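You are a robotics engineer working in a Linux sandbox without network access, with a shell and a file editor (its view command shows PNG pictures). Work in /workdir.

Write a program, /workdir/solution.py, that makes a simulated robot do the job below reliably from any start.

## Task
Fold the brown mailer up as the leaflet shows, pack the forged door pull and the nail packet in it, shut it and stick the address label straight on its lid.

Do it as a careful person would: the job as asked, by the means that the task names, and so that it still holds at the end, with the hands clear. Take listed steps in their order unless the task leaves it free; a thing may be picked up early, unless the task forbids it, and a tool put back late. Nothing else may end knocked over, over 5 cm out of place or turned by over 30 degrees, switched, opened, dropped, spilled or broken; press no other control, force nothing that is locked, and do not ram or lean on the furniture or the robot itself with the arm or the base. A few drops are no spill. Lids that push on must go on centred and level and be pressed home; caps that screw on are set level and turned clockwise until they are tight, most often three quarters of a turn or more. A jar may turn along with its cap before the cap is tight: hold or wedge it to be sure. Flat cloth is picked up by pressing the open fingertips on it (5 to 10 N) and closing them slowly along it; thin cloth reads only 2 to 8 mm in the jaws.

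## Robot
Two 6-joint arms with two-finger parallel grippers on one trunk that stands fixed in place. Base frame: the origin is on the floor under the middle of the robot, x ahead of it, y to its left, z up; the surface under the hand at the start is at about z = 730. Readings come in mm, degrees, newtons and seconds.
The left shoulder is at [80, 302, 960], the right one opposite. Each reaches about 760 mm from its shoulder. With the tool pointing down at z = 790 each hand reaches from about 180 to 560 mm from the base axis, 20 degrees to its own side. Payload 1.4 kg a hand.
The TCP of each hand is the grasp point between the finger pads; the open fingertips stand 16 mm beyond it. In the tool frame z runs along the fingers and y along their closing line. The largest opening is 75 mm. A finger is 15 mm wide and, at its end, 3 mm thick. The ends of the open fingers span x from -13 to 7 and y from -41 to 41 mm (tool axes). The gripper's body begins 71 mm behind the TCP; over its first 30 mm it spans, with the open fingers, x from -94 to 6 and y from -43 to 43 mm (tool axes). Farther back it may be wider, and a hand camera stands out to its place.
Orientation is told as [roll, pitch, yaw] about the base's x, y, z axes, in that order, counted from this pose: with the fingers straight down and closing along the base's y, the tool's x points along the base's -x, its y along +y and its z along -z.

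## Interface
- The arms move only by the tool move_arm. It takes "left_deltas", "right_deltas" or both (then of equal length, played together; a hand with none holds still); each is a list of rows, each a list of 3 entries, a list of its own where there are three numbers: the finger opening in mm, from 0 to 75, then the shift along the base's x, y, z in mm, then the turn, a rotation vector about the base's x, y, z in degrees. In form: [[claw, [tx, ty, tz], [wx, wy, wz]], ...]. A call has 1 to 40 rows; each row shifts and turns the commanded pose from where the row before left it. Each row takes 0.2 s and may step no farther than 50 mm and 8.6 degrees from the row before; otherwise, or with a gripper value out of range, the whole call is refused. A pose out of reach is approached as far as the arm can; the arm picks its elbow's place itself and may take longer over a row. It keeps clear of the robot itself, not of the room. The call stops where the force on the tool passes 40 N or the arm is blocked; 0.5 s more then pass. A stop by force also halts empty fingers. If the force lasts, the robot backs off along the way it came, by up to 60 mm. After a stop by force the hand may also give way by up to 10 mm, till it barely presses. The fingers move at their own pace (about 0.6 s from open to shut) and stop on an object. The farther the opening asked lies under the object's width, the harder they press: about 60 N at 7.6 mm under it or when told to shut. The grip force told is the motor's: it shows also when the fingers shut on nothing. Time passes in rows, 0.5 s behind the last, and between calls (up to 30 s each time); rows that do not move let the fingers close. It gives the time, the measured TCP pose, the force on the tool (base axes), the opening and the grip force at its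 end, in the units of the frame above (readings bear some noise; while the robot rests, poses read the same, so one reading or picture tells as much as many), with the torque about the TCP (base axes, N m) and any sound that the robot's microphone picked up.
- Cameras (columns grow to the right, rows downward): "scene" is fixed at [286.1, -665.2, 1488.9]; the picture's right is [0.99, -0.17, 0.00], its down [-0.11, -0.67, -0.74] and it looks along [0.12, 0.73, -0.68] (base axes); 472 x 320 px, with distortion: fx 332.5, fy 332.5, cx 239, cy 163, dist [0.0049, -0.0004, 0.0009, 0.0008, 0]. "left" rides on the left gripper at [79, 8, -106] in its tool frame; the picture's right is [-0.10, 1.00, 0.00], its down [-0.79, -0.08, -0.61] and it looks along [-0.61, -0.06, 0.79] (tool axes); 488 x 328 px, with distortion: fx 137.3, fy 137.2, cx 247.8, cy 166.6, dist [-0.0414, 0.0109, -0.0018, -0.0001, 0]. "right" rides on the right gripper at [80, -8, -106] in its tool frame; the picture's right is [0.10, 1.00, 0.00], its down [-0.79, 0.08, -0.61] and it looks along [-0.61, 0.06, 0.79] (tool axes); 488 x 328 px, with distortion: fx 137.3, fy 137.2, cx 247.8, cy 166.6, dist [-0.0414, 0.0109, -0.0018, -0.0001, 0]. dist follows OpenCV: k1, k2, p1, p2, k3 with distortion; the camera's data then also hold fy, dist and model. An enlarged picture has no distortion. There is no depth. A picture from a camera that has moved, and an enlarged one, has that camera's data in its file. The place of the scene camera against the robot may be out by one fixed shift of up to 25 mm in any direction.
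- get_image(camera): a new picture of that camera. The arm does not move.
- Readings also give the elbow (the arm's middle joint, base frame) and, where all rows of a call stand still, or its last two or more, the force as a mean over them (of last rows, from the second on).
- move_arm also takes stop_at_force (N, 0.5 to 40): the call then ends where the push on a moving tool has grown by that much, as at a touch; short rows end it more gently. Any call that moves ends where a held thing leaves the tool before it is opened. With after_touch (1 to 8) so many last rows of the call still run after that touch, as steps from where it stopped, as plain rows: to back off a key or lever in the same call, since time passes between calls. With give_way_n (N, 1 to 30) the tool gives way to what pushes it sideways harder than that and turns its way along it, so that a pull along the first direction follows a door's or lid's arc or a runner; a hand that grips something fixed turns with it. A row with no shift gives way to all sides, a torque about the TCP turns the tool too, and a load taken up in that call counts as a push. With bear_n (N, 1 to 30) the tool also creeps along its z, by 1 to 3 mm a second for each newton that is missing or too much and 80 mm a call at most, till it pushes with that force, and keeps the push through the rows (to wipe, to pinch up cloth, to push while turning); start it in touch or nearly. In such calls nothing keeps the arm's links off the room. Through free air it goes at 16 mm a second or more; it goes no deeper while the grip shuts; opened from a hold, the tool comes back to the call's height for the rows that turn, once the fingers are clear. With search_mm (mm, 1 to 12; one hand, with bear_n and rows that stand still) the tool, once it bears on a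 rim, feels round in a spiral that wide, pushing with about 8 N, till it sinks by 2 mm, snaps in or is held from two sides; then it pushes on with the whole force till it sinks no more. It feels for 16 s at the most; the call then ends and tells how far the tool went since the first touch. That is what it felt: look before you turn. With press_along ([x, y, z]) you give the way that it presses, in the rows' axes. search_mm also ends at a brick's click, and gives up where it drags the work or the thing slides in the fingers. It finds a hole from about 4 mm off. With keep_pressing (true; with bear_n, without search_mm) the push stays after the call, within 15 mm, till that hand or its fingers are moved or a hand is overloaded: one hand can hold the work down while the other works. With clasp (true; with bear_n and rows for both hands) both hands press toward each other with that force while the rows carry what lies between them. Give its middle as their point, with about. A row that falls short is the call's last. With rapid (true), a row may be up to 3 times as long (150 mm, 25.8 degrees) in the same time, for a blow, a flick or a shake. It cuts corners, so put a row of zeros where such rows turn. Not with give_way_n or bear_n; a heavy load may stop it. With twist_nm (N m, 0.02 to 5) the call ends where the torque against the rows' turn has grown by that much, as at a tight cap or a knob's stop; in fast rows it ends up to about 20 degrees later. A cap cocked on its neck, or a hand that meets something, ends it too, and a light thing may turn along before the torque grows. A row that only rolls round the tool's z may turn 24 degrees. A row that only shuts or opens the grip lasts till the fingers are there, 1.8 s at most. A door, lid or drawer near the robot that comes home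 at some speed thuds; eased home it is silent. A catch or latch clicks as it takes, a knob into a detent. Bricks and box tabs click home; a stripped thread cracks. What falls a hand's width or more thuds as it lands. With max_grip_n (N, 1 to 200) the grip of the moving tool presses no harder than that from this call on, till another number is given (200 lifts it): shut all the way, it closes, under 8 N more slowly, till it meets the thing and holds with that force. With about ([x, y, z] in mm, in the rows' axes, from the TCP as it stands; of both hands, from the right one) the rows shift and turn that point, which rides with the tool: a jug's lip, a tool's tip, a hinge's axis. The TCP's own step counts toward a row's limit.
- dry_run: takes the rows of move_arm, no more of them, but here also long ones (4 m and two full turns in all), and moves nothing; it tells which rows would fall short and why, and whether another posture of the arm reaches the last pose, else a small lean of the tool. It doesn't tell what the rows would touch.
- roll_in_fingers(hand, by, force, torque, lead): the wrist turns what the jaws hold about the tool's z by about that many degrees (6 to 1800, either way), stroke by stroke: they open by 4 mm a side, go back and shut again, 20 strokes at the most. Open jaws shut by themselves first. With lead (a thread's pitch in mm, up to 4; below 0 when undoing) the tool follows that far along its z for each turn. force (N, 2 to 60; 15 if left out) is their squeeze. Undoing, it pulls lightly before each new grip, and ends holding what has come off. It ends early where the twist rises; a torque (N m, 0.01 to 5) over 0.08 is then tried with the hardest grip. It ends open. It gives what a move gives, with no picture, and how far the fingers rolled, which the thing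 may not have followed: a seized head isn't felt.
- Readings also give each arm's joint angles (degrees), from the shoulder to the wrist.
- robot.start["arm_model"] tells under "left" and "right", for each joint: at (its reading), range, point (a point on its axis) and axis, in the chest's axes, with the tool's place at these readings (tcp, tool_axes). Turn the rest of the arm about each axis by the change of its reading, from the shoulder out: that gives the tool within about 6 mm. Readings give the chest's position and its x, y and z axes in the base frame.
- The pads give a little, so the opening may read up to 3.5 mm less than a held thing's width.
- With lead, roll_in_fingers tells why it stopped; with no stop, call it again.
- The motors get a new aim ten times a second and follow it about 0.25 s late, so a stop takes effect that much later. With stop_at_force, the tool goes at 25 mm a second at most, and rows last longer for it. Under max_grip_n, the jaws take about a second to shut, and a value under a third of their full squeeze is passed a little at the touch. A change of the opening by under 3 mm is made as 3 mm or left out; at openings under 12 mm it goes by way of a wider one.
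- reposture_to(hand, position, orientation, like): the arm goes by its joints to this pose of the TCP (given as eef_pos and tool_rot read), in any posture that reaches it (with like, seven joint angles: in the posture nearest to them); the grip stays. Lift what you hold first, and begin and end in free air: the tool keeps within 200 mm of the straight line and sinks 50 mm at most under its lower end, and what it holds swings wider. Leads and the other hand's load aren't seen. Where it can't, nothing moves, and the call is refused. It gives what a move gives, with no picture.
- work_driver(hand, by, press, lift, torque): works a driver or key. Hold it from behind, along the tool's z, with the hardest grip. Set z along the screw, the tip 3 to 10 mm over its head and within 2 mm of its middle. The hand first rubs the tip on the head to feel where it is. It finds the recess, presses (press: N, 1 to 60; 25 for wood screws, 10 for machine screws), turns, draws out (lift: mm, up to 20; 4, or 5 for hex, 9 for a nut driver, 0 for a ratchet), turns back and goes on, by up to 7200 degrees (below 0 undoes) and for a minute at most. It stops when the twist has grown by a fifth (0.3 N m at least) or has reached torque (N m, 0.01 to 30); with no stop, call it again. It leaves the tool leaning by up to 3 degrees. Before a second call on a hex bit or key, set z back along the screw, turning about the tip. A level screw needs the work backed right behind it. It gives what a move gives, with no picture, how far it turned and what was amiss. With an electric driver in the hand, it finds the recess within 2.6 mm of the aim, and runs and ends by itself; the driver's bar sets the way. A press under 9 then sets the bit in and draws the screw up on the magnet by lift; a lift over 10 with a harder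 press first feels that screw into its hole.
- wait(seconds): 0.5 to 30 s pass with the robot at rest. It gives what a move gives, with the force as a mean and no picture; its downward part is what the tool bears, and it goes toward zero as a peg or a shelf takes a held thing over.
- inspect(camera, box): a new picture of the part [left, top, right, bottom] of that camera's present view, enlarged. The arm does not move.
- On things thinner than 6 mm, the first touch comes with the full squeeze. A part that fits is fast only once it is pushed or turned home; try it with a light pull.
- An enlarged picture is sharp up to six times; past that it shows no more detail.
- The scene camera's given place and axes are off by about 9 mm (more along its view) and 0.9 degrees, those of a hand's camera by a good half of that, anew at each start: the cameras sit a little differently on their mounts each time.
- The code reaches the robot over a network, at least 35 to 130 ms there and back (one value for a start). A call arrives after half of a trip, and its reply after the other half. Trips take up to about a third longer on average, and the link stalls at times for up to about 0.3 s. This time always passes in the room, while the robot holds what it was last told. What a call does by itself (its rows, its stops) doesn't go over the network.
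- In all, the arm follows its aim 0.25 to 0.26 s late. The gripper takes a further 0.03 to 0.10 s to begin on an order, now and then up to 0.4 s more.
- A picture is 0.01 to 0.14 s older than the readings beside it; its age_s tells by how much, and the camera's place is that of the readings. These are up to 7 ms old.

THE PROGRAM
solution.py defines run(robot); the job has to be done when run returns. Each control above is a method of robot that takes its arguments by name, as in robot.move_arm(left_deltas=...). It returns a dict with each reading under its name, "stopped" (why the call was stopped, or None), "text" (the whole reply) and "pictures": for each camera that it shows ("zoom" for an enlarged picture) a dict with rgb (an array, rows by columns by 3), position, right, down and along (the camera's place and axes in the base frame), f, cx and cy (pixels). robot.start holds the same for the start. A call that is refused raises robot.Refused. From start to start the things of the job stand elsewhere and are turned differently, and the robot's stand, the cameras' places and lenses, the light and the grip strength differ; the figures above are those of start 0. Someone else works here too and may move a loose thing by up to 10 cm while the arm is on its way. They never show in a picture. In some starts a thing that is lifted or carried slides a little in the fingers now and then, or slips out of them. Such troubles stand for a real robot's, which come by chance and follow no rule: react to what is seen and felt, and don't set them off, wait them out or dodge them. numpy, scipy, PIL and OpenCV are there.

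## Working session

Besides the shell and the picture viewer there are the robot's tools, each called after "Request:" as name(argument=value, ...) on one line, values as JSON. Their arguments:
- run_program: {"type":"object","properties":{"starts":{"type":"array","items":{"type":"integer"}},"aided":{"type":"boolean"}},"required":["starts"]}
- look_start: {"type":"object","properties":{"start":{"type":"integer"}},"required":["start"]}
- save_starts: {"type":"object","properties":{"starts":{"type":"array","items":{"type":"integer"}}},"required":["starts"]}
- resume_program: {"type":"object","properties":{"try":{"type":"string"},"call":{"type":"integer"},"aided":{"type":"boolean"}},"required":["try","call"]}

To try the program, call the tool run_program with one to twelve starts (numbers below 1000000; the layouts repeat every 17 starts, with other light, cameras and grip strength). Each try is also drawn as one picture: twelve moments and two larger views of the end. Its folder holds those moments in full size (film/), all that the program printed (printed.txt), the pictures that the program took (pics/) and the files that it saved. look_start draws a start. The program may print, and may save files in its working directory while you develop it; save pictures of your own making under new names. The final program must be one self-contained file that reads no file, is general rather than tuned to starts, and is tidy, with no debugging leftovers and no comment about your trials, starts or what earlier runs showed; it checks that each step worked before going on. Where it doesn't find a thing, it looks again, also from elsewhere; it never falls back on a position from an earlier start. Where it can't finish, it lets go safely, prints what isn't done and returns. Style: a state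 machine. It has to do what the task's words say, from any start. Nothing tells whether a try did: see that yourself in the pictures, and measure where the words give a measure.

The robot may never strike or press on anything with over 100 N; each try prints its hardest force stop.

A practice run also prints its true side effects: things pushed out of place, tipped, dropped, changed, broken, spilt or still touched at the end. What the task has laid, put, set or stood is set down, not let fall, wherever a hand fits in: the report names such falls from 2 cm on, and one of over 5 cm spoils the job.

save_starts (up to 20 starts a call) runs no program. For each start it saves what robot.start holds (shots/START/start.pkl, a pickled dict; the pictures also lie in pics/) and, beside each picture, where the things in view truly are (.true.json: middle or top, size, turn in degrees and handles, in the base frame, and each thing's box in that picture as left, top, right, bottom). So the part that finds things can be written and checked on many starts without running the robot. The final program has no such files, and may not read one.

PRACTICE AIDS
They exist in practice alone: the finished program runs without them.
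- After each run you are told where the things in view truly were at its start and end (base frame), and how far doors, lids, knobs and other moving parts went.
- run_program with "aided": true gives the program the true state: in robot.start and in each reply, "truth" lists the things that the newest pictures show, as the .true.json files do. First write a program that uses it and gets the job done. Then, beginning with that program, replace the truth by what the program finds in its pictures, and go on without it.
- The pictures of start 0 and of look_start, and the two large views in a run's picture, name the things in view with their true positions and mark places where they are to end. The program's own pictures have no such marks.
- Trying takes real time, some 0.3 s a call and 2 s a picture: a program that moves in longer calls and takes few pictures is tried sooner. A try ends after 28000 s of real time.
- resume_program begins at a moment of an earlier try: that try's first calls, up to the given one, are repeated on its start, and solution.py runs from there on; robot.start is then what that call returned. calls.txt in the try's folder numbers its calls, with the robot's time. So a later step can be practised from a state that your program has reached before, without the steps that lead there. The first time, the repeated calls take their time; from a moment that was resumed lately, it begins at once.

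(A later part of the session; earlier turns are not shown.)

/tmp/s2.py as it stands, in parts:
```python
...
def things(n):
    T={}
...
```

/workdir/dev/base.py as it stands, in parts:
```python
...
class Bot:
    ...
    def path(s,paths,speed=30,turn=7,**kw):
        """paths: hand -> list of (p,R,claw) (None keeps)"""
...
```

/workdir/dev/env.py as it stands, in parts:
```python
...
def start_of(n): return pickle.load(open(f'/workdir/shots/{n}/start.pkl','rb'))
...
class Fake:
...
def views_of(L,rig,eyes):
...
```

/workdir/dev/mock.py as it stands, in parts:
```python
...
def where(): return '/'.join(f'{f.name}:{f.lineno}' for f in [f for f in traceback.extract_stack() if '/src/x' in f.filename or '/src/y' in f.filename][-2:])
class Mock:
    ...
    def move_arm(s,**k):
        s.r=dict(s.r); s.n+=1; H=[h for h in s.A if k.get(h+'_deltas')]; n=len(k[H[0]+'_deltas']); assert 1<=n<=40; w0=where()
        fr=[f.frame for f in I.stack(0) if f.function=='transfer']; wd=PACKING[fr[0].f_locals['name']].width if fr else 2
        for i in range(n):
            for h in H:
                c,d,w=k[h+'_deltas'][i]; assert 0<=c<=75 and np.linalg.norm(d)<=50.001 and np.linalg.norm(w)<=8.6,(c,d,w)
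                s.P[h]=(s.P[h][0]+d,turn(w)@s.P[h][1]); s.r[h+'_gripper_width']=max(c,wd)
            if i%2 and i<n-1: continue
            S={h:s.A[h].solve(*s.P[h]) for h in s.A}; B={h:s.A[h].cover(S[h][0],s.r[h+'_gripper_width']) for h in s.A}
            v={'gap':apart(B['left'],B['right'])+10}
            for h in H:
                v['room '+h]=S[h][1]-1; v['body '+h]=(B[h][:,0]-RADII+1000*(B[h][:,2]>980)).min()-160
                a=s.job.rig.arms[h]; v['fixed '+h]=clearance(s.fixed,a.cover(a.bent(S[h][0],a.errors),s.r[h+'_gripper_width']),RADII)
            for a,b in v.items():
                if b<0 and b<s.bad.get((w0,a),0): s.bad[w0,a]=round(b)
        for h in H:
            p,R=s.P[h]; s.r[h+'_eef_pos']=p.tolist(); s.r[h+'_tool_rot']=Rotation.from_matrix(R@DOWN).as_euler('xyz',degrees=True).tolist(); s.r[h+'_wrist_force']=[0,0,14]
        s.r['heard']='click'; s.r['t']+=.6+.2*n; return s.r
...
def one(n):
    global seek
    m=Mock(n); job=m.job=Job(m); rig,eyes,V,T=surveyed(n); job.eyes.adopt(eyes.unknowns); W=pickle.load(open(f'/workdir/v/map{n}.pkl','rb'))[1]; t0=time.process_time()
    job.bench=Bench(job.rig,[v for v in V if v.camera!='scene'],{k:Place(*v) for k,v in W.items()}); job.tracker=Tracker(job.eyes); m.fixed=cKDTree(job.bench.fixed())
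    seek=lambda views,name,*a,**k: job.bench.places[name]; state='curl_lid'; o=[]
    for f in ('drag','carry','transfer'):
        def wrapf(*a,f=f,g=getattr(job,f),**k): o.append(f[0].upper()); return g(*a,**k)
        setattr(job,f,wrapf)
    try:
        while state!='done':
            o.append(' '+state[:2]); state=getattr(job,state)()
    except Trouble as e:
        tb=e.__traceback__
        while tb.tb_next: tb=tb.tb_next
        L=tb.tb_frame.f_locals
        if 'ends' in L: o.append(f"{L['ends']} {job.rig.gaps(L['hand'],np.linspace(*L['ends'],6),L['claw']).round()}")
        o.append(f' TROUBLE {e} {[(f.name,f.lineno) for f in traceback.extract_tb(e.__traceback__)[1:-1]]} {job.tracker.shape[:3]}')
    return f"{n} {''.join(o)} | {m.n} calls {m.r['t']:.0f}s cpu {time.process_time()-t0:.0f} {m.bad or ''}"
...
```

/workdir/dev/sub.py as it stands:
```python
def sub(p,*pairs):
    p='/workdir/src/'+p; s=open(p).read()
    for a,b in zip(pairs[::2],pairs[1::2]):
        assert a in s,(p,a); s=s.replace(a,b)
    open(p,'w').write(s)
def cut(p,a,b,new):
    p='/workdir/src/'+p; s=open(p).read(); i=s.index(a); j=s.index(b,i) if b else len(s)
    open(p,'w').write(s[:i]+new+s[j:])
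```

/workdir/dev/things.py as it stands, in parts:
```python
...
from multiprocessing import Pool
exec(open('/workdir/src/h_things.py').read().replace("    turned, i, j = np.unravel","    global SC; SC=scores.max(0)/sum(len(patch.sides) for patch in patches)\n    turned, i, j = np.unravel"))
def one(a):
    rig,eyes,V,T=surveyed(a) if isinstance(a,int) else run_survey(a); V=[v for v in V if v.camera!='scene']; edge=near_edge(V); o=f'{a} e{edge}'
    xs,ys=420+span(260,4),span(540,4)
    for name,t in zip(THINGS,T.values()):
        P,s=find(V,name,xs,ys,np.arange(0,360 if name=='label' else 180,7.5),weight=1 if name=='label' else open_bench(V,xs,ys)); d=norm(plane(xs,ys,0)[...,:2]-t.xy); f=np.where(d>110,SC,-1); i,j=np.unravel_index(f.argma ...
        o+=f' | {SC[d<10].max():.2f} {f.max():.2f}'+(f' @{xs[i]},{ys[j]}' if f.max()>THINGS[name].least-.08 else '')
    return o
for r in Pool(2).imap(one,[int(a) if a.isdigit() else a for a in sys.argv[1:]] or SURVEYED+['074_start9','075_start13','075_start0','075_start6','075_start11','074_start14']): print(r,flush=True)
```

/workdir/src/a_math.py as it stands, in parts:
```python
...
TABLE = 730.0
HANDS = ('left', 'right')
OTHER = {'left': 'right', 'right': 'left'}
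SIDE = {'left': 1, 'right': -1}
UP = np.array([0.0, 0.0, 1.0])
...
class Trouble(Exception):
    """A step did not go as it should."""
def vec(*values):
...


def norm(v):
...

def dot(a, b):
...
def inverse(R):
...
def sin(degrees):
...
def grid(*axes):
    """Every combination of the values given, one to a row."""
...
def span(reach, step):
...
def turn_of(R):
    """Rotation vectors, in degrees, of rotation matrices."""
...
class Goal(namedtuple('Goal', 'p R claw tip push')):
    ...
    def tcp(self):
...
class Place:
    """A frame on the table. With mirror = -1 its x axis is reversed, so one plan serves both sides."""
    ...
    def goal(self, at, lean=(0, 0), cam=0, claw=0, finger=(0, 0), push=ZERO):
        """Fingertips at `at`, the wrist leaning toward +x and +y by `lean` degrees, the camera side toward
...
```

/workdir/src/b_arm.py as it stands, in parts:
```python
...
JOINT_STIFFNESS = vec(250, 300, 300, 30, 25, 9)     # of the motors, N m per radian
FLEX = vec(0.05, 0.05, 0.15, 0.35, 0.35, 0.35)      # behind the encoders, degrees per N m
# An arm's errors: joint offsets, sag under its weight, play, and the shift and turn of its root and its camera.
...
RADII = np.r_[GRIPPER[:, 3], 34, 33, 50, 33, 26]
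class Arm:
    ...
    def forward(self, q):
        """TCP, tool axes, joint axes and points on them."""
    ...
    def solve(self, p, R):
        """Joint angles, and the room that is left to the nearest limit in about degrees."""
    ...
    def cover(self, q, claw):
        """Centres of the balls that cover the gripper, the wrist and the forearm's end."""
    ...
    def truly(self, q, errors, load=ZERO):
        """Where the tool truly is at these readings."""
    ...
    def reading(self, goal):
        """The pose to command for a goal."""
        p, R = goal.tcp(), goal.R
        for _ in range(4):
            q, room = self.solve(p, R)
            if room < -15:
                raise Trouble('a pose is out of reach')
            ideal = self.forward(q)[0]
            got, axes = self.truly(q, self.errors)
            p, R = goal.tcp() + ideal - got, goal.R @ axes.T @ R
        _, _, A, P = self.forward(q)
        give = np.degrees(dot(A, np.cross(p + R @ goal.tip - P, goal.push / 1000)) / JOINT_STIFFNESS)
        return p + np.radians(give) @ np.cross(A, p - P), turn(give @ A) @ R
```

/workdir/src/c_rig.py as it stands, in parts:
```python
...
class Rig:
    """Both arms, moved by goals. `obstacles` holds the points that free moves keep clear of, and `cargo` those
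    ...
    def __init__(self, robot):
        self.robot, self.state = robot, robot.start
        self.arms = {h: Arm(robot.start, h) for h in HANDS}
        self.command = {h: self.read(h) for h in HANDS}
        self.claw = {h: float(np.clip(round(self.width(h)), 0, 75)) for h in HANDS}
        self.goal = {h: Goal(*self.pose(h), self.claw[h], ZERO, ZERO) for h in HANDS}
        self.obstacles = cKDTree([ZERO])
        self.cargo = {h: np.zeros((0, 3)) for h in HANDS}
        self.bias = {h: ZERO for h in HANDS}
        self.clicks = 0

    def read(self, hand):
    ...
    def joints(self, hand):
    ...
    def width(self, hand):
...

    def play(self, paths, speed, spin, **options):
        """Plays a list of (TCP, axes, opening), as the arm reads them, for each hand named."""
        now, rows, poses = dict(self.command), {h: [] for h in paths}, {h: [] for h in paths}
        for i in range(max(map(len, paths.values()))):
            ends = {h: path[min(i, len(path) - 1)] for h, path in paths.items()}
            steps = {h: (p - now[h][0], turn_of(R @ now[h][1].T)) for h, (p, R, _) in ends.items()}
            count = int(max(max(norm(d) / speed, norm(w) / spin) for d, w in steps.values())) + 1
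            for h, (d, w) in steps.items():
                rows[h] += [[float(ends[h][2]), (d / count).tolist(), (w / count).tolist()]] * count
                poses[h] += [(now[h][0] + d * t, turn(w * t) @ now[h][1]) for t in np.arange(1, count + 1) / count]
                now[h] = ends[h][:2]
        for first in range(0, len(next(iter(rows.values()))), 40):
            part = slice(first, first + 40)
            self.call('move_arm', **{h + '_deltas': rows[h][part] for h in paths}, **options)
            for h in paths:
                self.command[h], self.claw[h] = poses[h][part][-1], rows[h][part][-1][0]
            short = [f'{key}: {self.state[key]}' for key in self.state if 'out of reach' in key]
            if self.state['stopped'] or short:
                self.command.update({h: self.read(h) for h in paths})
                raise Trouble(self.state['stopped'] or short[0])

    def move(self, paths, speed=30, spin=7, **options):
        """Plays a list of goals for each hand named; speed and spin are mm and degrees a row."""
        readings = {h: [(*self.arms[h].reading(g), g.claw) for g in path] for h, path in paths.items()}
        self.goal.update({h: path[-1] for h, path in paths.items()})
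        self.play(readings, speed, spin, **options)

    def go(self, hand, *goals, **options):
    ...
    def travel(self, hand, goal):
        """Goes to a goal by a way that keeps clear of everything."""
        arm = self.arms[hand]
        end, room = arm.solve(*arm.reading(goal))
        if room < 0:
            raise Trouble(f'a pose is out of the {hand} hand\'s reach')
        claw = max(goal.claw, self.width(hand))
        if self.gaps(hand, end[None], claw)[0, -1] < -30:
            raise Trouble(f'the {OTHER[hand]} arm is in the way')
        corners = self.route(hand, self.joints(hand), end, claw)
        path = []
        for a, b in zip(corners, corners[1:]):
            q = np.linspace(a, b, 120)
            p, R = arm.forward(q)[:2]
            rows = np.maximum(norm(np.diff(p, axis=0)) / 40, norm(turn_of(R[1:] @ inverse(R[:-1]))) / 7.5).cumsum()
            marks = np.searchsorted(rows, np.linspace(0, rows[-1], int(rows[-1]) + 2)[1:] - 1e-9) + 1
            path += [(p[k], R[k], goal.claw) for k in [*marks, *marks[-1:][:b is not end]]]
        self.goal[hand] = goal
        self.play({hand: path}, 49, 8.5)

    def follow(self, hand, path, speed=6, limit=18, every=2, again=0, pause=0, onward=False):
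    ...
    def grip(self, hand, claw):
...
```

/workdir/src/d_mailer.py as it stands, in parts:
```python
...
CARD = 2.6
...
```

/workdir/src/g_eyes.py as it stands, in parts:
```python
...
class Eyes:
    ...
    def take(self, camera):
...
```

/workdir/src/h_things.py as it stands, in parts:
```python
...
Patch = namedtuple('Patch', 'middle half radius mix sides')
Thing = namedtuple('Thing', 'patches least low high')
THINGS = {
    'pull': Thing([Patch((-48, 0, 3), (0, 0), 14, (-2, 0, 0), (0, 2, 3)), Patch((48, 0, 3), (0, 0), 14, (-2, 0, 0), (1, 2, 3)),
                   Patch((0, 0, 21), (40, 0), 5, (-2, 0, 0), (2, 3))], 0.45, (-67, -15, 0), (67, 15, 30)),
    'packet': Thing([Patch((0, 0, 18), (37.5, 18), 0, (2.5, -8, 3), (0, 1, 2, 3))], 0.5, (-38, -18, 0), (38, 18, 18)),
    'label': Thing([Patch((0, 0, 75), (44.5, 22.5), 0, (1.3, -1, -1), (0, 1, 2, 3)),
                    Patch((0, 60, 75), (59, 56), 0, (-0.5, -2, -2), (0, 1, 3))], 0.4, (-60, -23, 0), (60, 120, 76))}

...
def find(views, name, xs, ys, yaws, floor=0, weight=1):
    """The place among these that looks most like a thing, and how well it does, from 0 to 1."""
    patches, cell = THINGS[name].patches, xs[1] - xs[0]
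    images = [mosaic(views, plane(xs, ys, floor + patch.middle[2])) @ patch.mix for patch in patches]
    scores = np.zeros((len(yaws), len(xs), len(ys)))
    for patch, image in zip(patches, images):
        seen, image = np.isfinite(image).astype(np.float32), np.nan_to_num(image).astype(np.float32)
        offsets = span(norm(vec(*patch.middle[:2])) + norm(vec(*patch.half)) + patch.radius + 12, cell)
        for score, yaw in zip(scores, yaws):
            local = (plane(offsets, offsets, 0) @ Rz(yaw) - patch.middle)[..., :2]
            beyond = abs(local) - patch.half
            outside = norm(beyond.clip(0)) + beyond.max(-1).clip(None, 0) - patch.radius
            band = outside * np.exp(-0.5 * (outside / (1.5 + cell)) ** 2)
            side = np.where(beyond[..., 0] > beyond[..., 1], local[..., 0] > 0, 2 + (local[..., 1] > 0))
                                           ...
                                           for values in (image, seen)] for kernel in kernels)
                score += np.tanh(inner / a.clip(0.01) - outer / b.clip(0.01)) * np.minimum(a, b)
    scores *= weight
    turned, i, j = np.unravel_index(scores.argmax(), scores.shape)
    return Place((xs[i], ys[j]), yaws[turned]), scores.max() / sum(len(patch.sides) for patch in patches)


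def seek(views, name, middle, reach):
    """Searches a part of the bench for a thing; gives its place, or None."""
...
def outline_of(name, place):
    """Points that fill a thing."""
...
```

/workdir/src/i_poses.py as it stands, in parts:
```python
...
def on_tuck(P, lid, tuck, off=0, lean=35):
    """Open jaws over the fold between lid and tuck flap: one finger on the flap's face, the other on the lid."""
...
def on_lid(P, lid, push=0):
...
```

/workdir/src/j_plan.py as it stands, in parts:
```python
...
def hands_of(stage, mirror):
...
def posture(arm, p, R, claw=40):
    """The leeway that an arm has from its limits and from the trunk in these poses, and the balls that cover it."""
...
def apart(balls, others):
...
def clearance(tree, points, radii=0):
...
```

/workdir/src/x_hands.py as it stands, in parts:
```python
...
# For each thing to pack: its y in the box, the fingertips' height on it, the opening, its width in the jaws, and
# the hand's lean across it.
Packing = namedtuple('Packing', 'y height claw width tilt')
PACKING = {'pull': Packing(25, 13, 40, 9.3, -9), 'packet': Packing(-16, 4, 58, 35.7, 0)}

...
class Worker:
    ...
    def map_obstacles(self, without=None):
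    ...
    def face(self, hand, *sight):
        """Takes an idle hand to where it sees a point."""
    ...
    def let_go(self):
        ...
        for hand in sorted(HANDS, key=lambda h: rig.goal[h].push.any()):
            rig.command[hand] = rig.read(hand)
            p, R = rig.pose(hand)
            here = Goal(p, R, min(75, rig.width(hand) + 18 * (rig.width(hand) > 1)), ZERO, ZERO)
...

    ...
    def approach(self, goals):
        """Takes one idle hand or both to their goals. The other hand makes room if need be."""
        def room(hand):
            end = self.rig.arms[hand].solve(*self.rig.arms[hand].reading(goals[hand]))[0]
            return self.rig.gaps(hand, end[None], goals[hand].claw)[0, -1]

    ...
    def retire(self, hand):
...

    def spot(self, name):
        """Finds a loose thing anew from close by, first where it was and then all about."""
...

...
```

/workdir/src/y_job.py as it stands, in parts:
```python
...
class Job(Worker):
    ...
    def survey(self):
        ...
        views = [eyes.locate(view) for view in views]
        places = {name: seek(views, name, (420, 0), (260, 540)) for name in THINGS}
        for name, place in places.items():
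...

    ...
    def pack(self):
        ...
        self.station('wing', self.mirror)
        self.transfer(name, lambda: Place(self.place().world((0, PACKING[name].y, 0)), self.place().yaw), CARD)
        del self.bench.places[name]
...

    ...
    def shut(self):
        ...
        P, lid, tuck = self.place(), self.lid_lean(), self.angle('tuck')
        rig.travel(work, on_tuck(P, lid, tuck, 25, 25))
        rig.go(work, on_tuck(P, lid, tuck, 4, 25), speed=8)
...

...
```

View /workdir/v/m.png

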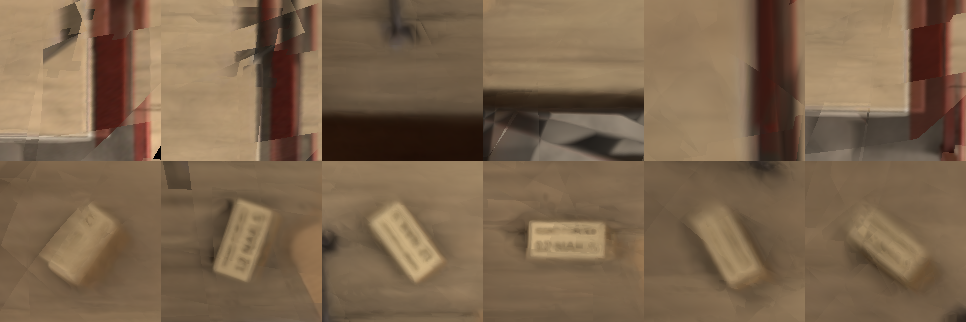

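```bash
cd /workdir; python3 - <<'E'
exec(open('/workdir/dev/sub.py').read())
sub('h_things.py',"    scores = np.zeros((len(yaws), len(xs), len(ys)))\n","    scores, weakest = np.zeros((len(yaws), len(xs), len(ys))), np.ones((len(yaws), len(xs), len(ys)))\n",
"for score, yaw in zip(scores, yaws):","for score, least, yaw in zip(scores, weakest, yaws):",
"""                score += np.tanh(inner / a.clip(0.01) - outer / b.clip(0.01)) * np.minimum(a, b)
    scores *= weight
""","""                contrast, share = np.tanh(inner / a.clip(0.01) - outer / b.clip(0.01)), np.minimum(a, b)
                score += contrast * share
                np.minimum(least, 0.5 + (contrast - 0.5) * share, out=least)
    scores = weight * (scores / sum(len(patch.sides) for patch in patches) + weakest) / 2
""","scores.max() / sum(len(patch.sides) for patch in patches)","scores.max()")
s=open('dev/things.py').read().replace("/sum(len(patch.sides) for patch in patches)","").replace("""+(f' @{xs[i]},{ys[j]}' if f.max()>THINGS[name].least-.08 else '')""","+f' e{norm(P.xy-t.xy):.0f}'")
s=s.replace("print(r,flush=True)","print(r.replace('0.','.'),end=';  ')")
open('dev/things.py','w').write(s)
E
export OMP_NUM_THREADS=1; python3 dev/things.py
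```

```text
0 e266 | .79 .23 e6 | .72 .46 e2 | .62 .31 e5;  1 e202 | .81 .30 e3 | .87 .46 e4 | .41 .35 e6;  2 e194 | .69 .40 e3 | .85 .53 e4 | .39 .30 e3;  3 e250 | .57 .38 e6 | .77 .38 e7 | .35 .19 e8;  4 e198 | .55 .39 e3 | .84 .46 e5 | .38 .35 e4;  5 e266 | .68 .23 e5 | .74 .38 e5 | .58 .27 e3;  6 e230 | .76 .44 e3 | .85 .37 e3 | .61 .32 e5;  7 e218 | .81 .23 e1 | .79 .29 e3 | .50 .32 e4;  8 e266 | .80 .34 e3 | .68 .51 e2 | .67 .29 e3;  10 e198 | .55 .43 e11 | .83 .43 e6 | .33 .34 e881;  11 e226 | .69 .38 e5 | .80 .37 e1 | .51 .33 e3;  12 e206 | .83 .47 e3 | .88 .43 e5 | .44 .34 e2;  13 e270 | .67 .23 e3 | .66 .43 e4 | .63 .32 e5;  14 e210 | .63 .26 e3 | .85 .48 e2 | .66 .30 e2;  15 e222 | .51 .26 e5 | .79 .39 e2 | .60 .32 e5;  16 e202 | .78 .29 e4 | .76 .35 e4 | .53 .28 e5;  074_start9 e274 | .58 .30 e5 | .78 .34 e3 | .42 .34 e6;  075_start13 e274 | .66 .32 e5 | .68 .35 e1 | .62 .33 e7;  075_start0 e270 | .74 .23 e3 | .73 .44 e3 | .60 .31 e4;  075_start6 e238 | .74 .35 e5 | .84 .37 e4 | .62 .31 e3;  075_start11 e234 | .70 .24 e3 | .78 .32 e3 | .53 .34 e4;  074_start14 e226 | .55 .28 e5 | .86 .42 e1 | .66 .30 e2;  
```

```bash
cd /workdir; python3 - <<'E'
exec(open('/workdir/dev/sub.py').read())
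sub('h_things.py',"Thing = namedtuple('Thing', 'patches least low high')","""# A thing has patches, the least score that counts, the weakest side's part in that score, and a bounding box.
Thing = namedtuple('Thing', 'patches least strict low high')
WHOLE_BENCH = (420, 0), (260, 540)""","(2, 3))], 0.45,","(2, 3))], 0.55, 0,","(0, 1, 2, 3))], 0.5,","(0, 1, 2, 3))], 0.56, 0.5,","(0, 1, 3))], 0.4,","(0, 1, 3))], 0.4, 0,",
"    patches, cell = THINGS[name].patches, xs[1] - xs[0]","    patches, strict, cell = THINGS[name].patches, THINGS[name].strict, xs[1] - xs[0]",
"(scores / sum(len(patch.sides) for patch in patches) + weakest) / 2","((1 - strict) * scores / sum(len(patch.sides) for patch in patches) + strict * weakest)")
sub('y_job.py',"(420, 0), (260, 540))","*WHOLE_BENCH)",
"self.place().yaw), CARD)","self.place().yaw), True)")
sub('b_arm.py',"FLEX = vec(","LAG = vec(0.07, 0.25, 0.2, 0.45, 0.55, 0.5)         # by which friction makes each joint trail, degrees\nFLEX = vec(",
'''"""The pose to command for a goal."""''','''"""The joint angles to aim at for a goal."""''',
"""            ideal = self.forward(q)[0]
            got, axes = self.truly(q, self.errors)
            p, R = goal.tcp() + ideal - got, goal.R @ axes.T @ R
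""","""            got, axes = self.truly(q, self.errors)
            p, R = p + goal.tcp() - got, goal.R @ axes.T @ R
""")
cut('b_arm.py',"        _, _, A, P = self.forward(q)\n        give",None,"""        q = self.solve(p, R)[0]
        _, _, A, P = self.forward(q)
        return q + np.degrees(dot(A, np.cross(p + R @ goal.tip - P, goal.push / 1000)) / JOINT_STIFFNESS)
""")
sub('c_rig.py',"        self.command = {h: self.read(h) for h in HANDS}\n","        self.command, self.aim, self.slack, self.droop = {}, {}, {}, dict.fromkeys(HANDS, np.zeros(6))\n        for hand in HANDS:\n            self.relax(hand)\n",
"    def play(self, paths, speed, spin, **options):\n        \"\"\"Plays a list of (TCP, axes, opening), as the arm reads them, for each hand named.\"\"\"\n",
'''    def relax(self, hand):
        """Goes on from where the arm is, as the robot does after a stop."""
        self.command[hand], self.aim[hand], self.slack[hand] = self.read(hand), self.joints(hand), np.zeros(6)

    def lead(self, hand, q):
        """The pose to command so that the joints come to rest at these angles, in spite of friction and droop."""
        self.slack[hand] = np.clip(self.slack[hand] + (q - self.aim[hand]) / LAG, -1, 1)
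        self.aim[hand] = q
        return self.arms[hand].forward(q + LAG * self.slack[hand] - self.droop[hand])[:2]

    def play(self, paths, speed, spin, **options):
        """Plays a list of (joint angles, opening) for each hand named."""
        paths = {h: [(*self.lead(h, q), claw) for q, claw in path] for h, path in paths.items()}
''',
"self.command.update({h: self.read(h) for h in paths})","for h in paths:\n                    self.relax(h)",
"(*self.arms[h].reading(g), g.claw)","(self.arms[h].reading(g), g.claw)",
"""        end, room = arm.solve(*arm.reading(goal))
        if room < 0:""","""        end = arm.reading(goal)
        if arm.room(end) < 0:""",
"(p[k], R[k], goal.claw) for k in [*marks, *marks[-1:][:b is not end]]]","(q[k], goal.claw) for k in [*marks, marks[-1]]]",
"        self.play({hand: path}, 49, 8.5)\n","""        self.play({hand: path + path[-1:] * 2}, 49, 8.5)
        self.droop[hand] = np.clip(self.droop[hand] + self.joints(hand) - end, -3, 3)
""","/ 40, norm(turn_of(R[1:] @ inverse(R[:-1]))) / 7.5)","/ 40, norm(turn_of(R[1:] @ inverse(R[:-1]))) / 7)")
sub('b_arm.py',"            if room < -15:","            if room < -15:" )
sub('x_hands.py',"            rig.command[hand] = rig.read(hand)\n","","self.rig.arms[hand].solve(*self.rig.arms[hand].reading(goals[hand]))[0]","self.rig.arms[hand].reading(goals[hand])",
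"""{'pull': Packing(25, 13, 40, 9.3, -9), 'packet': Packing(-16, 4, 58, 35.7, 0)}""","""{'packet': Packing(19, 4, 58, 35.7, -14), 'pull': Packing(-22, 13, 40, 9.3, 0)}""",
"# the hand's lean across it.","# the lean that keeps the hand off the lid.")
cut('x_hands.py',"    def spot(",None,'''    def views_of(self, hand, target, far, sides):
        """Pictures of a point from these azimuths, counted toward the hand's own side."""
        views = []
        for side in sides:
            self.face(hand, target, far, side * SIDE[hand], 68)
            views.append(self.eyes.take(hand))
        return views

    def spot(self, name):
        """Finds a loose thing from close by: where it was last seen, or else where a look all round shows it."""
        for near in (True, False, True):
            last = self.bench.places[name]
            hand = 'left' if last.xy[1] > 0 else 'right'
            if near:
                place = seek(self.views_of(hand, last.origin + 15 * UP, 200, (150, 100)), name, last.xy, (150, 150))
            else:
                place = seek([view for h in HANDS for y in (100, 350) for view in self.views_of(
                    h, vec(420, SIDE[h] * y, TABLE), 320, (160, 100))], name, *WHOLE_BENCH)
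            if place:
                self.bench.places[name] = place
                self.map_obstacles()
                if near:
                    return hand, place
        raise Trouble(f'the {name} is not found')

    def transfer(self, name, where, into_box=False):
        """Picks a loose thing up and sets it down at the place that `where` gives."""
        rig, (_, height, claw, width, tilt) = self.rig, PACKING[name]
        hand, found = self.spot(name)
        self.retire(OTHER[hand])
        self.map_obstacles(without=name)
        target, tilt = where(), tilt * into_box

        def pick(z, claw=0):
            return Place(found.xy, found.yaw + flip).goal((0, 0, height + z), (lean, 0), cam, claw)

        def lay(z, claw=0):
            return target.goal((0, 0, height + CARD * into_box + width / 2 * sin(-tilt) + z), (lean, tilt), cam, claw)

        options, goals = grid((0, 180), (0, 180), span(30, 10)), []
        for flip, cam, lean in options:
            goals += [pick(0), pick(75), lay(0), lay(75)]
        leeway, balls = posture(rig.arms[hand], np.array([g.tcp() for g in goals]), np.array([g.R for g in goals]), claw)
        room = np.minimum(leeway, clearance(rig.obstacles, balls[:, 10:], RADII[10:])).reshape(-1, 4).min(1)
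        flip, cam, lean = options[(room.clip(None, 12) - abs(options[:, 2]) / 10).argmax()]
        rig.travel(hand, pick(62, 75))
        again = seek([self.eyes.take(hand)], name, found.xy, (110, 110))
        if again and norm(again.xy - found.xy) > 12:
            self.bench.places[name] = again
            raise Trouble(f'the {name} has been moved')
        rig.go(hand, pick(32, claw))
        rig.go(hand, pick(0, claw), speed=10)
        if abs(rig.grip(hand, 0) - width) > 4:
            raise Trouble(f'the {name} is not in the jaws')
        rig.cargo[hand] = (outline_of(name, found)[::4] - pick(0).tcp()) @ pick(0).R
        rig.go(hand, pick(72), speed=15)
        rig.travel(hand, lay(72))
        self.eyes.take(hand), self.eyes.take(OTHER[hand])
        rig.go(hand, lay(10), speed=10)
        rig.go(hand, lay(-1.5), speed=3)
        if abs(rig.width(hand) - width) > 4:
            raise Trouble(f'the {name} has slipped out of the jaws')
        rig.cargo[hand] = np.zeros((0, 3))
        self.bench.places[name] = target
        rig.grip(hand, width + 13)
        rig.go(hand, lay(75, width + 13), speed=15)
''')
E
grep -n "reading(" src/*.py dev/mock.py | cut -c1-140; export OMP_NUM_THREADS=1; sed -i "s/s.r\[h+'_wrist_force'\]=\[0,0,14\]/s.r[h+'_wrist_force']=[0,0,-0.9*s.job.rig.goal[h].push[2]]/; s/job.tracker=Tracker(job.eyes);/job.tracker=Tracker(job.eyes); job.attempt=0;/" dev/mock.py; timeout 550 python3 dev/mock.py 6 13 0 8
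```

```text
src/b_arm.py:107:    def reading(self, goal):
src/c_rig.py:86:        readings = {h: [(self.arms[h].reading(g), g.claw) for g in path] for h, path in paths.items()}
src/c_rig.py:141:        end = arm.reading(goal)
src/x_hands.py:162:            end = self.rig.arms[hand].reading(goals[hand])
6  cuTTD fr ra ba eaC si eaC si paCT paT wi wi tuC shC | 470 calls 983s cpu 95 
13  cuDD fr ra ba eaC si eaC si paCT paT wi wi tuC shC | 451 calls 952s cpu 44 {('shut:281', 'gap'): -4}
0  cuTDD fr ra ba eaC si eaC si paCT paT wi wi tuC shC TROUBLE the left arm is in the way [('shut', 280)] [380.  40. -90.] | 443 calls 953s cpu 110 
8  cuTDD fr ra ba eaCC si eaC si paCT paT wi wi tuC shC TROUBLE the left arm is in the way [('shut', 280)] [380.  60. -90.] | 454 calls 972s cpu 86 
```

```bash
cd /workdir; cat > dev/t.py <<'E'
exec(open('/workdir/dev/env.py').read())
rig=Rig(Fake(start_of(0)))
for pl in ((380,40,-90),(380,40,-80),(420,0,-100)):
  for m in (1,-1):
    P=Place(pl,pl[2],m); w,h=hands_of('shut',m); o=[]
    def B(hand,g): return rig.arms[hand].cover(rig.arms[hand].solve(g.tcp(),g.R)[0],g.claw)
    for a in (on_tuck(P,52,74),on_tuck(P,60,114),on_lid(P,90)):
        o.append([round(float(apart(B(w,a),B(h,P.goal((x,y,z),lean=l,cam=180))))) for x,y,z,l in ((10,90,45,(-35,10)),(10,67,0,(-35,10)),(-20,80,30,(-35,10)),(0,67,0,(-40,15)),(0,67,0,(-30,25)),(0,67,0,(-40,25)))])
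    print(pl,m,*o)
E
python3 dev/t.py
```

```text
(380, 40, -90) 1 [67, 48, 61, 60, 72, 82] [67, 43, 62, 55, 72, 75] [82, 52, 77, 66, 78, 78]
(380, 40, -90) -1 [67, 48, 61, 60, 69, 82] [67, 43, 62, 55, 62, 75] [82, 52, 77, 66, 68, 78]
(380, 40, -80) 1 [67, 48, 61, 60, 78, 82] [67, 43, 62, 55, 72, 75] [82, 52, 77, 66, 78, 78]
(380, 40, -80) -1 [67, 48, 61, 60, 45, 66] [67, 43, 62, 55, 39, 61] [73, 52, 77, 66, 46, 62]
(420, 0, -100) 1 [51, 43, 60, 57, 26, 44] [51, 43, 61, 52, 21, 39] [58, 52, 76, 63, 31, 43]
(420, 0, -100) -1 [67, 48, 61, 60, 74, 82] [67, 43, 62, 55, 67, 75] [82, 52, 77, 66, 73, 78]
```

```bash
cd /workdir; sed -e "s/        if 'ends' in L:/        if 'end' in L and 'arm' in L: r=job.rig; h=L['hand']; a=r.arms[h].cover(L['end'],L['claw']); b=r.balls(OTHER[h]); D=norm(a[:,None]-b)-RADII[:,None]-RADII; o.append(f\"{h} m{job.mirror} {L['claw']} {D.min()} {np.unravel_index(D.argmin(),D.shape)} {L['end']} {r.joints(OTHER[h])} {job.place().local(r.tip(OTHER[h]))}\")\n        if 'ends' in L:/" dev/mock.py > dev/t.py; export OMP_NUM_THREADS=1; timeout 550 python3 dev/t.py 0
```

```text
0  cuTDD fr ra ba eaC si eaC si paCT paT wi wi tuC shCright m1 75.0 -18.21924328414511 (np.int64(14), np.int64(8)) [ 39.8  42.5  54.1  55.7  78.4 -51.6] [20.1 22.8 75.8 66.3 68.4 -0.1] [-69.7  13.6 256.8] TROUBLE the left arm is in the way [('shut', 280)] [380.  40. -90.] | 443 calls 953s cpu 111 
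```

```bash
cd /workdir; python3 - <<'E'
exec(open('/workdir/dev/sub.py').read())
sub('y_job.py',"rig.travel(work, on_tuck(P, lid, tuck, 25, 25))","self.approach({work: on_tuck(P, lid, tuck, 25, 25)})")
E
TRUTH=1 ./b; grep -n "label" dev/x_job.py | head -3; tail -52 dev/x_job.py
```

```text
315:        return 'label'
325:    t = rig.robot.truth['address label']; print('#', rig.robot.n, tag, t['centre'], t['yaw'], t['tilt'], t['size'], t['foot_top_z'], 'tip', rig.tip(hand), 'F', rig.force(hand), rig.width(hand))
326:def label(s):
        top = lambda phi, push=0, y=172, claw=50: P.goal(folded('lid', (X, y, -5), {'back': 90, 'lid': phi}), lean=(30, -18), cam=0, claw=claw, finger=(0, 1), push=(0, 0, -push))
        rig.go(W, top(76, 3), speed=3); say(s, 'rel', HANDS, P)
        for phi, f in ((82, 5), (90, 6), (90, 14)):
            rig.go(W, top(phi, f), speed=3); say(s, 'home', W, P)
        rig.go(H, stop(75, 10), stop(85, 60), P.goal((-160, 60, 130), lean=(-35, 0), cam=180), speed=20)
        rig.wait(8); rig.go(W, top(70), P.goal((0, -30, 110), lean=(25, -5), claw=50), P.goal((160, -40, 130), lean=(25, -5), claw=50)); say(s, 'free'); rig.wait(20); say(s, 'later')
        return 'label'
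def swing(g, P, point, axis, a):
    R = turn(P.axes @ vec(*axis) * a * P.mirror); o = P.world(point); return g._replace(p=o + R @ (g.p - o), R=R @ g.R, push=R @ g.push)
def pinch(L, at, d, tilt, flip, claw, out=0):
    R = L.axes @ Rz(d) @ Rx(-90 - tilt) @ Rz(180 * flip)
    return Goal(L.world(at) - out * R[:, 2], R, claw, vec(1, 0, 16), np.zeros(3))
def peek(s, tag, c, half=90, hand='right'):
    rig = s.rig; p = rig.robot.scene; X = vec(*c) - p['position']; z = X @ p['along']; w = p['f'] * half / z; H, W = p['rgb'].shape[:2]; h = w * H / W
    u = np.clip(p['cx'] + p['f'] * (X @ p['right']) / z, w, W - w); v = np.clip(p['cy'] + p['f'] * (X @ p['down']) / z, h, H - h); rig.robot.tag = tag
    rig.robot.inspect(camera='scene', box=[int(u - w), int(v - h), int(u + w), int(v + h)]); rig.robot.inspect(camera=hand, box=[146, 70, 346, 204])
    t = rig.robot.truth['address label']; print('#', rig.robot.n, tag, t['centre'], t['yaw'], t['tilt'], t['size'], t['foot_top_z'], 'tip', rig.tip(hand), 'F', rig.force(hand), rig.width(hand))
def label(s):
    rig, R = s.rig, 'right'; t = rig.robot.truth['address label']; L = Place(t['centre'], t['yaw']); s.d, s.tilt, s.x = d, tilt, x = 55, 28, 32
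    B = s.box()
    for f in (0, 1): print(f, fits(rig, {R: [pinch(L, (x, -12, 75), d, tilt, f, 0), pinch(B, (x, -12, 56), d, tilt, f, 0)]}), pinch(L, (0, 0, 0), d, tilt, f, 0).R[:, 0] @ L.axes)
    s.f = f = int(pinch(L, (0, 0, 0), d, tilt, 1, 0).R[:, 0] @ L.axes[:, 1] < 0)
    g = lambda y, claw, z=75: pinch(L, (x, y, z), d, tilt, f, claw)
    rig.go(R, g(-70, 24, 110), g(-45, 24, 73)); peek(s, 'near', t['centre'])
    rig.go(R, g(-12, 24, 73), speed=8); peek(s, 'in', t['centre'])
    rig.grip(R, 0); peek(s, 'grip', t['centre'])
    rig.go(R, g(-22, 0, 78), speed=3); peek(s, 'pull', t['centre'])
    rig.go(R, g(-55, 0, 90), speed=5); peek(s, 'off', t['centre'])
    return 'lay_label'
Job.label = label
def lay_label(s):
    rig, R, L = s.rig, 'right', 'left'; B = s.box(); gam = 25; off = np.zeros(2); dyaw = 0
    def g(h, claw=0, out=0, back=0):
        Q = Place(B.world((0, -2, 0))[:2] + off, B.yaw + dyaw); M = Q.axes @ Ry(-gam) @ Rx(-6) @ Rz(s.d) @ Rx(-90) @ Rz(180 * s.f)
        return Goal(Q.world((s.x + back, -11, 53 + h)) - out * M[:, 2], M, claw, vec(1, 0, 16), np.zeros(3))
    print(fits(rig, {R: [g(50), g(4)]}))
    rig.go(R, g(75, back=60), g(48)); peek(s, 'over', B.world((0, 0, 53)), 120)
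    for _ in range(2):
        t = rig.robot.truth['address label']; dyaw += wrap(B.yaw - t['yaw']); off += B.world((2, -2, 0))[:2] - t['centre'][:2]; rig.go(R, g(46), speed=5); peek(s, 'aim', B.world((0, 0, 53)), 120)
    for h, back in ((30, 0), (18, 3), (6, 5)):
        rig.go(R, g(h, back=back), speed=3); peek(s, f'h{h}', B.world((0, 0, 53)), 120)
    dab = lambda x, z, push=0, claw=24: B.goal((x, -2, z), lean=(-30, 0), cam=180, claw=claw, push=(0, 0, -push))
    rig.go(L, dab(-60, 100), dab(-25, 70)); rig.go(L, dab(-25, 56), dab(-25, 55, 8), speed=4); peek(s, 'dab', B.world((0, 0, 53)), 120)
    rig.go(L, dab(-25, 64), dab(0, 64), dab(0, 56), dab(0, 55, 8), speed=5); peek(s, 'dab', B.world((0, 0, 53)), 120)
    rig.go(R, g(10, 10, back=5), speed=2); peek(s, 'open', B.world((0, 0, 53)), 120)
    rig.go(R, g(10, 10, 15, back=5), speed=3); peek(s, 'out15', B.world((0, 0, 53)), 120)
    rig.go(R, g(10, 10, 45, back=5), speed=4); peek(s, 'out45', B.world((0, 0, 53)), 120)
    rig.go(R, g(40, 10, 110, back=5))
    for x in (14, 26, 38, -12, -38):
        rig.go(L, rig.goal[L]._replace(p=rig.goal[L].p + 14 * UP, push=np.zeros(3)), dab(x, 68), speed=8); rig.go(L, dab(x, 56), dab(x, 55, 8), speed=4)
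    rig.go(L, dab(-38, 70), dab(-160, 130)); peek(s, 'done', B.world((0, 0, 53)), 120); say(s, 'end')
Job.lay_label = lay_label
```

Request:
run_program(starts=[0,8,5], aided=true)

```text
start 0: the program ran to its end; ended at 1301 s after 704 calls; force stops 0; side effects: none; picture: runs/077_start0/film.png
truly, at the start (base frame, mm): brown mailer middle [461.0, 122.0, 731.0], turned -144.0 degrees; forged door pull middle [532.0, 425.0, 744.0], turned -133.0 degrees; brown mailer inside top [463.0, 119.0, 733.0], turned -144.0 degrees; nail packet middle [419.0, 307.0, 739.0], turned 31.0 degrees; address label middle [386.0, -305.0, 805.0], turned -126.0 degrees; brown mailer right inner wall middle [322.0, 22.0, 731.0], turned to 0.0 degrees (shut 90.0, open 0.0); brown mailer right wall top middle [345.0, 39.0, 731.0], turned to 0.0 degrees (shut 90.0, open 0.0); brown mailer right outer wall middle [369.0, 56.0, 731.0], turned to -0.0 degrees (shut 90.0, open 0.0); brown mailer right back ear middle [419.0, -4.0, 731.0], turned to 0.0 degrees (shut 90.0, open 0.0); brown mailer front wall middle [415.0, 187.0, 731.0], turned to 0.0 degrees (shut 90.0, open 0.0); brown mailer left front ear middle [503.0, 249.0, 731.0], turned to -0.0 degrees (shut 90.0, open 0.0); brown mailer right front ear middle [327.0, 122.0, 731.0], turned to -0.0 degrees (shut 90.0, open 0.0); brown mailer right lid wing middle [477.0, -62.0, 731.0], turned to 0.0 degrees (shut 90.0, open 0.0); brown mailer left outer wall middle [553.0, 189.0, 731.0], turned to -0.0 degrees (shut 90.0, open 0.0); brown mailer left wall top middle [577.0, 206.0, 731.0], turned to 0.0 degrees (shut 90.0, open 0.0); brown mailer back wall middle [508.0, 58.0, 731.0], turned to -0.0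 degrees (shut 90.0, open 0.0)
truly, at the end (base frame, mm): address label middle [386.0, -305.0, 805.0], turned -126.0 degrees; brown mailer left wall top middle [386.0, 126.0, 783.0], turned to 81.0 degrees (shut 90.0, open 0.0); brown mailer lid middle [387.0, 40.0, 780.0], turned to 91.4 degrees (shut 90.0, open 0.0); brown mailer left lid wing middle [386.0, 116.0, 762.0], turned to 95.6 degrees (shut 90.0, open 0.0); brown mailer right wall top middle [387.0, -45.0, 783.0], turned to 80.8 degrees (shut 90.0, open 0.0); brown mailer left inner wall middle [386.0, 122.0, 759.0], turned to 98.1 degrees (shut 90.0, open 0.0); brown mailer left outer wall middle [386.0, 129.0, 757.0], turned to 89.5 degrees (shut 90.0, open 0.0); brown mailer front wall middle [332.0, 40.0, 757.0], turned to 89.3 degrees (shut 90.0, open 0.0); brown mailer tuck flap middle [335.0, 40.0, 756.0], turned to 88.0 degrees (shut 90.0, open 0.0); brown mailer right lid wing middle [387.0, -34.0, 762.0], turned to 97.4 degrees (shut 90.0, open 0.0); brown mailer right inner wall middle [387.0, -41.0, 759.0], turned to 98.3 degrees (shut 90.0, open 0.0); brown mailer back wall middle [440.0, 41.0, 757.0], turned to 91.1 degrees (shut 90.0, open 0.0); brown mailer right outer wall middle [387.0, -48.0, 757.0], turned to 89.5 degrees (shut 90.0, open 0.0); label feeder middle [435.0, -341.0, 767.0], turned -126.0 degrees; mailer leaflet middle [815.0, 181.0, 863.0], turned -78.0 degrees
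truly, parts that move: brown mailer right inner wall turns from 90 (shut) to 0 (open) degrees: 0 at the start, 0 to 109.9 on the way, 98.3 at the end; brown mailer right wall top turns from 90 (shut) to 0 (open) degrees: 0 at the start, 0 to 99.5 on the way, 80.8 at the end; brown mailer right outer wall turns from 90 (shut) to 0 (open) degrees: -0 at the start, -0 to 90.5 on the way, 89.5 at the end; brown mailer right back ear turns from 90 (shut) to 0 (open) degrees: 0 at the start, -52.5 to 140.6 on the way, 89.5 at the end; brown mailer front wall turns from 90 (shut) to 0 (open) degrees: 0 at the start, -0.1 to 158.5 on the way, 89.3 at the end; brown mailer left front ear turns from 90 (shut) to 0 (open) degrees: -0 at the start, -71.1 to 151.7 on the way, 89.5 at the end; brown mailer right front ear turns from 90 (shut) to 0 (open) degrees: -0 at the start, -71.1 to 147.6 on the way, 89.5 at the end; brown mailer right lid wing turns from 90 (shut) to 0 (open) degrees: 0 at the start, 0 to 167.6 on the way, 97.4 at the end
done @704 cpu 154 wall 1779

start 8: the program ran to its end; ended at 1259 s after 720 calls; force stops 0; side effects: none; picture: runs/077_start8/film.png
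truly, at the start (base frame, mm): brown mailer middle [382.0, 119.0, 731.0], turned -60.0 degrees; forged door pull middle [339.0, 445.0, 744.0], turned -83.0 degrees; brown mailer inside top [385.0, 121.0, 733.0], turned -60.0 degrees; nail packet middle [511.0, 391.0, 739.0], turned 145.0 degrees; address label middle [451.0, -119.0, 805.0], turned -123.0 degrees; brown mailer front wall middle [313.0, 80.0, 731.0], turned to 0.0 degrees (shut 90.0, open 0.0); brown mailer right front ear middle [368.0, -14.0, 731.0], turned to -0.0 degrees (shut 90.0, open 0.0); brown mailer left front ear middle [260.0, 174.0, 731.0], turned to -0.0 degrees (shut 90.0, open 0.0); brown mailer right outer wall middle [439.0, 20.0, 731.0], turned to -0.0 degrees (shut 90.0, open 0.0); brown mailer right wall top middle [453.0, -5.0, 731.0], turned to 0.0 degrees (shut 90.0, open 0.0); brown mailer left inner wall middle [297.0, 268.0, 731.0], turned to 0.0 degrees (shut 90.0, open 0.0); brown mailer left wall top middle [311.0, 243.0, 731.0], turned to 0.0 degrees (shut 90.0, open 0.0); brown mailer right inner wall middle [467.0, -29.0, 731.0], turned to 0.0 degrees (shut 90.0, open 0.0); brown mailer left outer wall middle [325.0, 218.0, 731.0], turned to -0.0 degrees (shut 90.0, open 0.0); brown mailer left back ear middle [396.0, 252.0, 731.0], turned to 0.0 degrees (shut 90.0, open 0.0); brown mailer back wall middle [451.0, 159.0, 731.0], turned to -0.0 degrees (shut 90.0, open 0.0)
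truly, at the end (base frame, mm): address label middle [451.0, -119.0, 805.0], turned -123.0 degrees; brown mailer left wall top middle [384.0, 150.0, 782.0], turned to 91.8 degrees (shut 90.0, open 0.0); brown mailer lid middle [386.0, 65.0, 780.0], turned to 91.3 degrees (shut 90.0, open 0.0); brown mailer right wall top middle [388.0, -21.0, 783.0], turned to 80.6 degrees (shut 90.0, open 0.0); brown mailer left lid wing middle [384.0, 139.0, 762.0], turned to 97.1 degrees (shut 90.0, open 0.0); brown mailer left inner wall middle [384.0, 146.0, 757.0], turned to 87.4 degrees (shut 90.0, open 0.0); brown mailer left outer wall middle [384.0, 153.0, 757.0], turned to 89.4 degrees (shut 90.0, open 0.0); brown mailer front wall middle [331.0, 63.0, 757.0], turned to 89.2 degrees (shut 90.0, open 0.0); brown mailer tuck flap middle [334.0, 63.0, 756.0], turned to 88.2 degrees (shut 90.0, open 0.0); brown mailer right lid wing middle [387.0, -10.0, 762.0], turned to 96.5 degrees (shut 90.0, open 0.0); brown mailer right inner wall middle [388.0, -17.0, 759.0], turned to 98.5 degrees (shut 90.0, open 0.0); brown mailer right outer wall middle [388.0, -24.0, 757.0], turned to 89.5 degrees (shut 90.0, open 0.0); brown mailer back wall middle [439.0, 66.0, 757.0], turned to 91.2 degrees (shut 90.0, open 0.0); label feeder middle [501.0, -151.0, 767.0], turned -123.0 degrees; mailer leaflet middle [790.0, 117.0, 863.0], turned -94.0 degrees
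truly, parts that move: brown mailer front wall turns from 90 (shut) to 0 (open) degrees: 0 at the start, 0 to 158.8 on the way, 89.2 at the end; brown mailer right front ear turns from 90 (shut) to 0 (open) degrees: -0 at the start, -62.8 to 148.7 on the way, 89.5 at the end; brown mailer left front ear turns from 90 (shut) to 0 (open) degrees: -0 at the start, -71.6 to 145.7 on the way, 89.5 at the end; brown mailer right outer wall turns from 90 (shut) to 0 (open) degrees: -0 at the start, -0 to 90.5 on the way, 89.5 at the end; brown mailer right wall top turns from 90 (shut) to 0 (open) degrees: 0 at the start, 0 to 99.7 on the way, 80.6 at the end; brown mailer left inner wall turns from 90 (shut) to 0 (open) degrees: 0 at the start, 0 to 103 on the way, 87.4 at the end; brown mailer left wall top turns from 90 (shut) to 0 (open) degrees: 0 at the start, 0 to 98.3 on the way, 91.8 at the end; brown mailer right inner wall turns from 90 (shut) to 0 (open) degrees: 0 at the start, 0 to 110.6 on the way, 98.5 at the end
done @720 cpu 115 wall 1754

start 5: the program ran to its end; ended at 1028 s after 574 calls; force stops 0; side effects: none; picture: runs/077_start5/film.png
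truly, at the start (base frame, mm): brown mailer middle [426.0, 94.0, 731.0], turned -66.0 degrees; forged door pull middle [587.0, 400.0, 744.0], turned -101.0 degrees; brown mailer inside top [430.0, 96.0, 733.0], turned -66.0 degrees; nail packet middle [478.0, 374.0, 739.0], turned 28.0 degrees; address label middle [506.0, -196.0, 805.0], turned -92.0 degrees; brown mailer front wall middle [354.0, 63.0, 731.0], turned to 0.0 degrees (shut 90.0, open 0.0); brown mailer right front ear middle [398.0, -36.0, 731.0], turned to -0.0 degrees (shut 90.0, open 0.0); brown mailer left front ear middle [311.0, 163.0, 731.0], turned to -0.0 degrees (shut 90.0, open 0.0); brown mailer right outer wall middle [472.0, -10.0, 731.0], turned to -0.0 degrees (shut 90.0, open 0.0); brown mailer right wall top middle [483.0, -37.0, 731.0], turned to 0.0 degrees (shut 90.0, open 0.0); brown mailer right inner wall middle [495.0, -63.0, 731.0], turned to 0.0 degrees (shut 90.0, open 0.0); brown mailer left outer wall middle [381.0, 199.0, 731.0], turned to -0.0 degrees (shut 90.0, open 0.0); brown mailer left wall top middle [369.0, 225.0, 731.0], turned to 0.0 degrees (shut 90.0, open 0.0); brown mailer back wall middle [499.0, 126.0, 731.0], turned to -0.0 degrees (shut 90.0, open 0.0); brown mailer right back ear middle [541.0, 26.0, 731.0], turned to 0.0 degrees (shut 90.0, open 0.0); brown mailer left inner wall middle [358.0, 251.0, 731.0], turned to 0.0 degrees (shut 90.0, open 0.0)
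truly, at the end (base frame, mm): brown mailer middle [384.0, 39.0, 731.0], turned -90.0 degrees; forged door pull middle [612.0, 397.0, 744.0], turned -85.0 degrees; brown mailer inside top [388.0, 39.0, 733.0], turned -90.0 degrees; nail packet middle [401.0, 43.0, 742.0], turned -92.0 degrees; address label middle [506.0, -196.0, 805.0], turned -92.0 degrees; brown mailer left lid wing middle [443.0, 134.0, 836.0], turned to 0.1 degrees (shut 90.0, open 0.0); brown mailer left wall top middle [384.0, 124.0, 783.0], turned to 80.4 degrees (shut 90.0, open 0.0); brown mailer left outer wall middle [384.0, 127.0, 757.0], turned to 89.5 degrees (shut 90.0, open 0.0); brown mailer left inner wall middle [384.0, 120.0, 759.0], turned to 98.7 degrees (shut 90.0, open 0.0); mailer leaflet middle [769.0, 58.0, 863.0], turned -97.0 degrees; brown mailer lid middle [442.0, 39.0, 835.0], turned to -3.6 degrees (shut 90.0, open 0.0); brown mailer tuck flap middle [444.0, 38.0, 909.0], turned to 7.6 degrees (shut 90.0, open 0.0); brown mailer back wall middle [438.0, 39.0, 757.0], turned to 89.6 degrees (shut 90.0, open 0.0); masking tape middle [880.0, 660.0, 742.0], turned -90.0 degrees; brown mailer front wall middle [330.0, 39.0, 757.0], turned to 90.1 degrees (shut 90.0, open 0.0)
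truly, parts that move: brown mailer front wall turns from 90 (shut) to 0 (open) degrees: 0 at the start, -0.1 to 159 on the way, 90.1 at the end; brown mailer right front ear turns from 90 (shut) to 0 (open) degrees: -0 at the start, -72.7 to 148.7 on the way, 89.5 at the end; brown mailer left front ear turns from 90 (shut) to 0 (open) degrees: -0 at the start, -72.7 to 149.3 on the way, 89.5 at the end; brown mailer right outer wall turns from 90 (shut) to 0 (open) degrees: -0 at the start, -0 to 90.5 on the way, 89.5 at the end; brown mailer right wall top turns from 90 (shut) to 0 (open) degrees: 0 at the start, 0 to 99.5 on the way, 80.3 at the end; brown mailer right inner wall turns from 90 (shut) to 0 (open) degrees: 0 at the start, 0 to 106.3 on the way, 98.7 at the end; brown mailer left outer wall turns from 90 (shut) to 0 (open) degrees: -0 at the start, -0.1 to 90.5 on the way, 89.5 at the end; brown mailer left wall top turns from 90 (shut) to 0 (open) degrees: 0 at the start, 0 to 99 on the way, 80.4 at the end
curl_lid: the lid has not lifted
pack: stopped in row 6 (left hand): the held thing left the tool; the commanded pose is now the measured one
pack: a pose is out of reach
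pack: a pose is out of reach
TROUBLE #574 pack: a pose is out of reach [('step', 555), ('pack', 472), ('transfer', 230)]
pack @574 cpu 97 wall 1429
```

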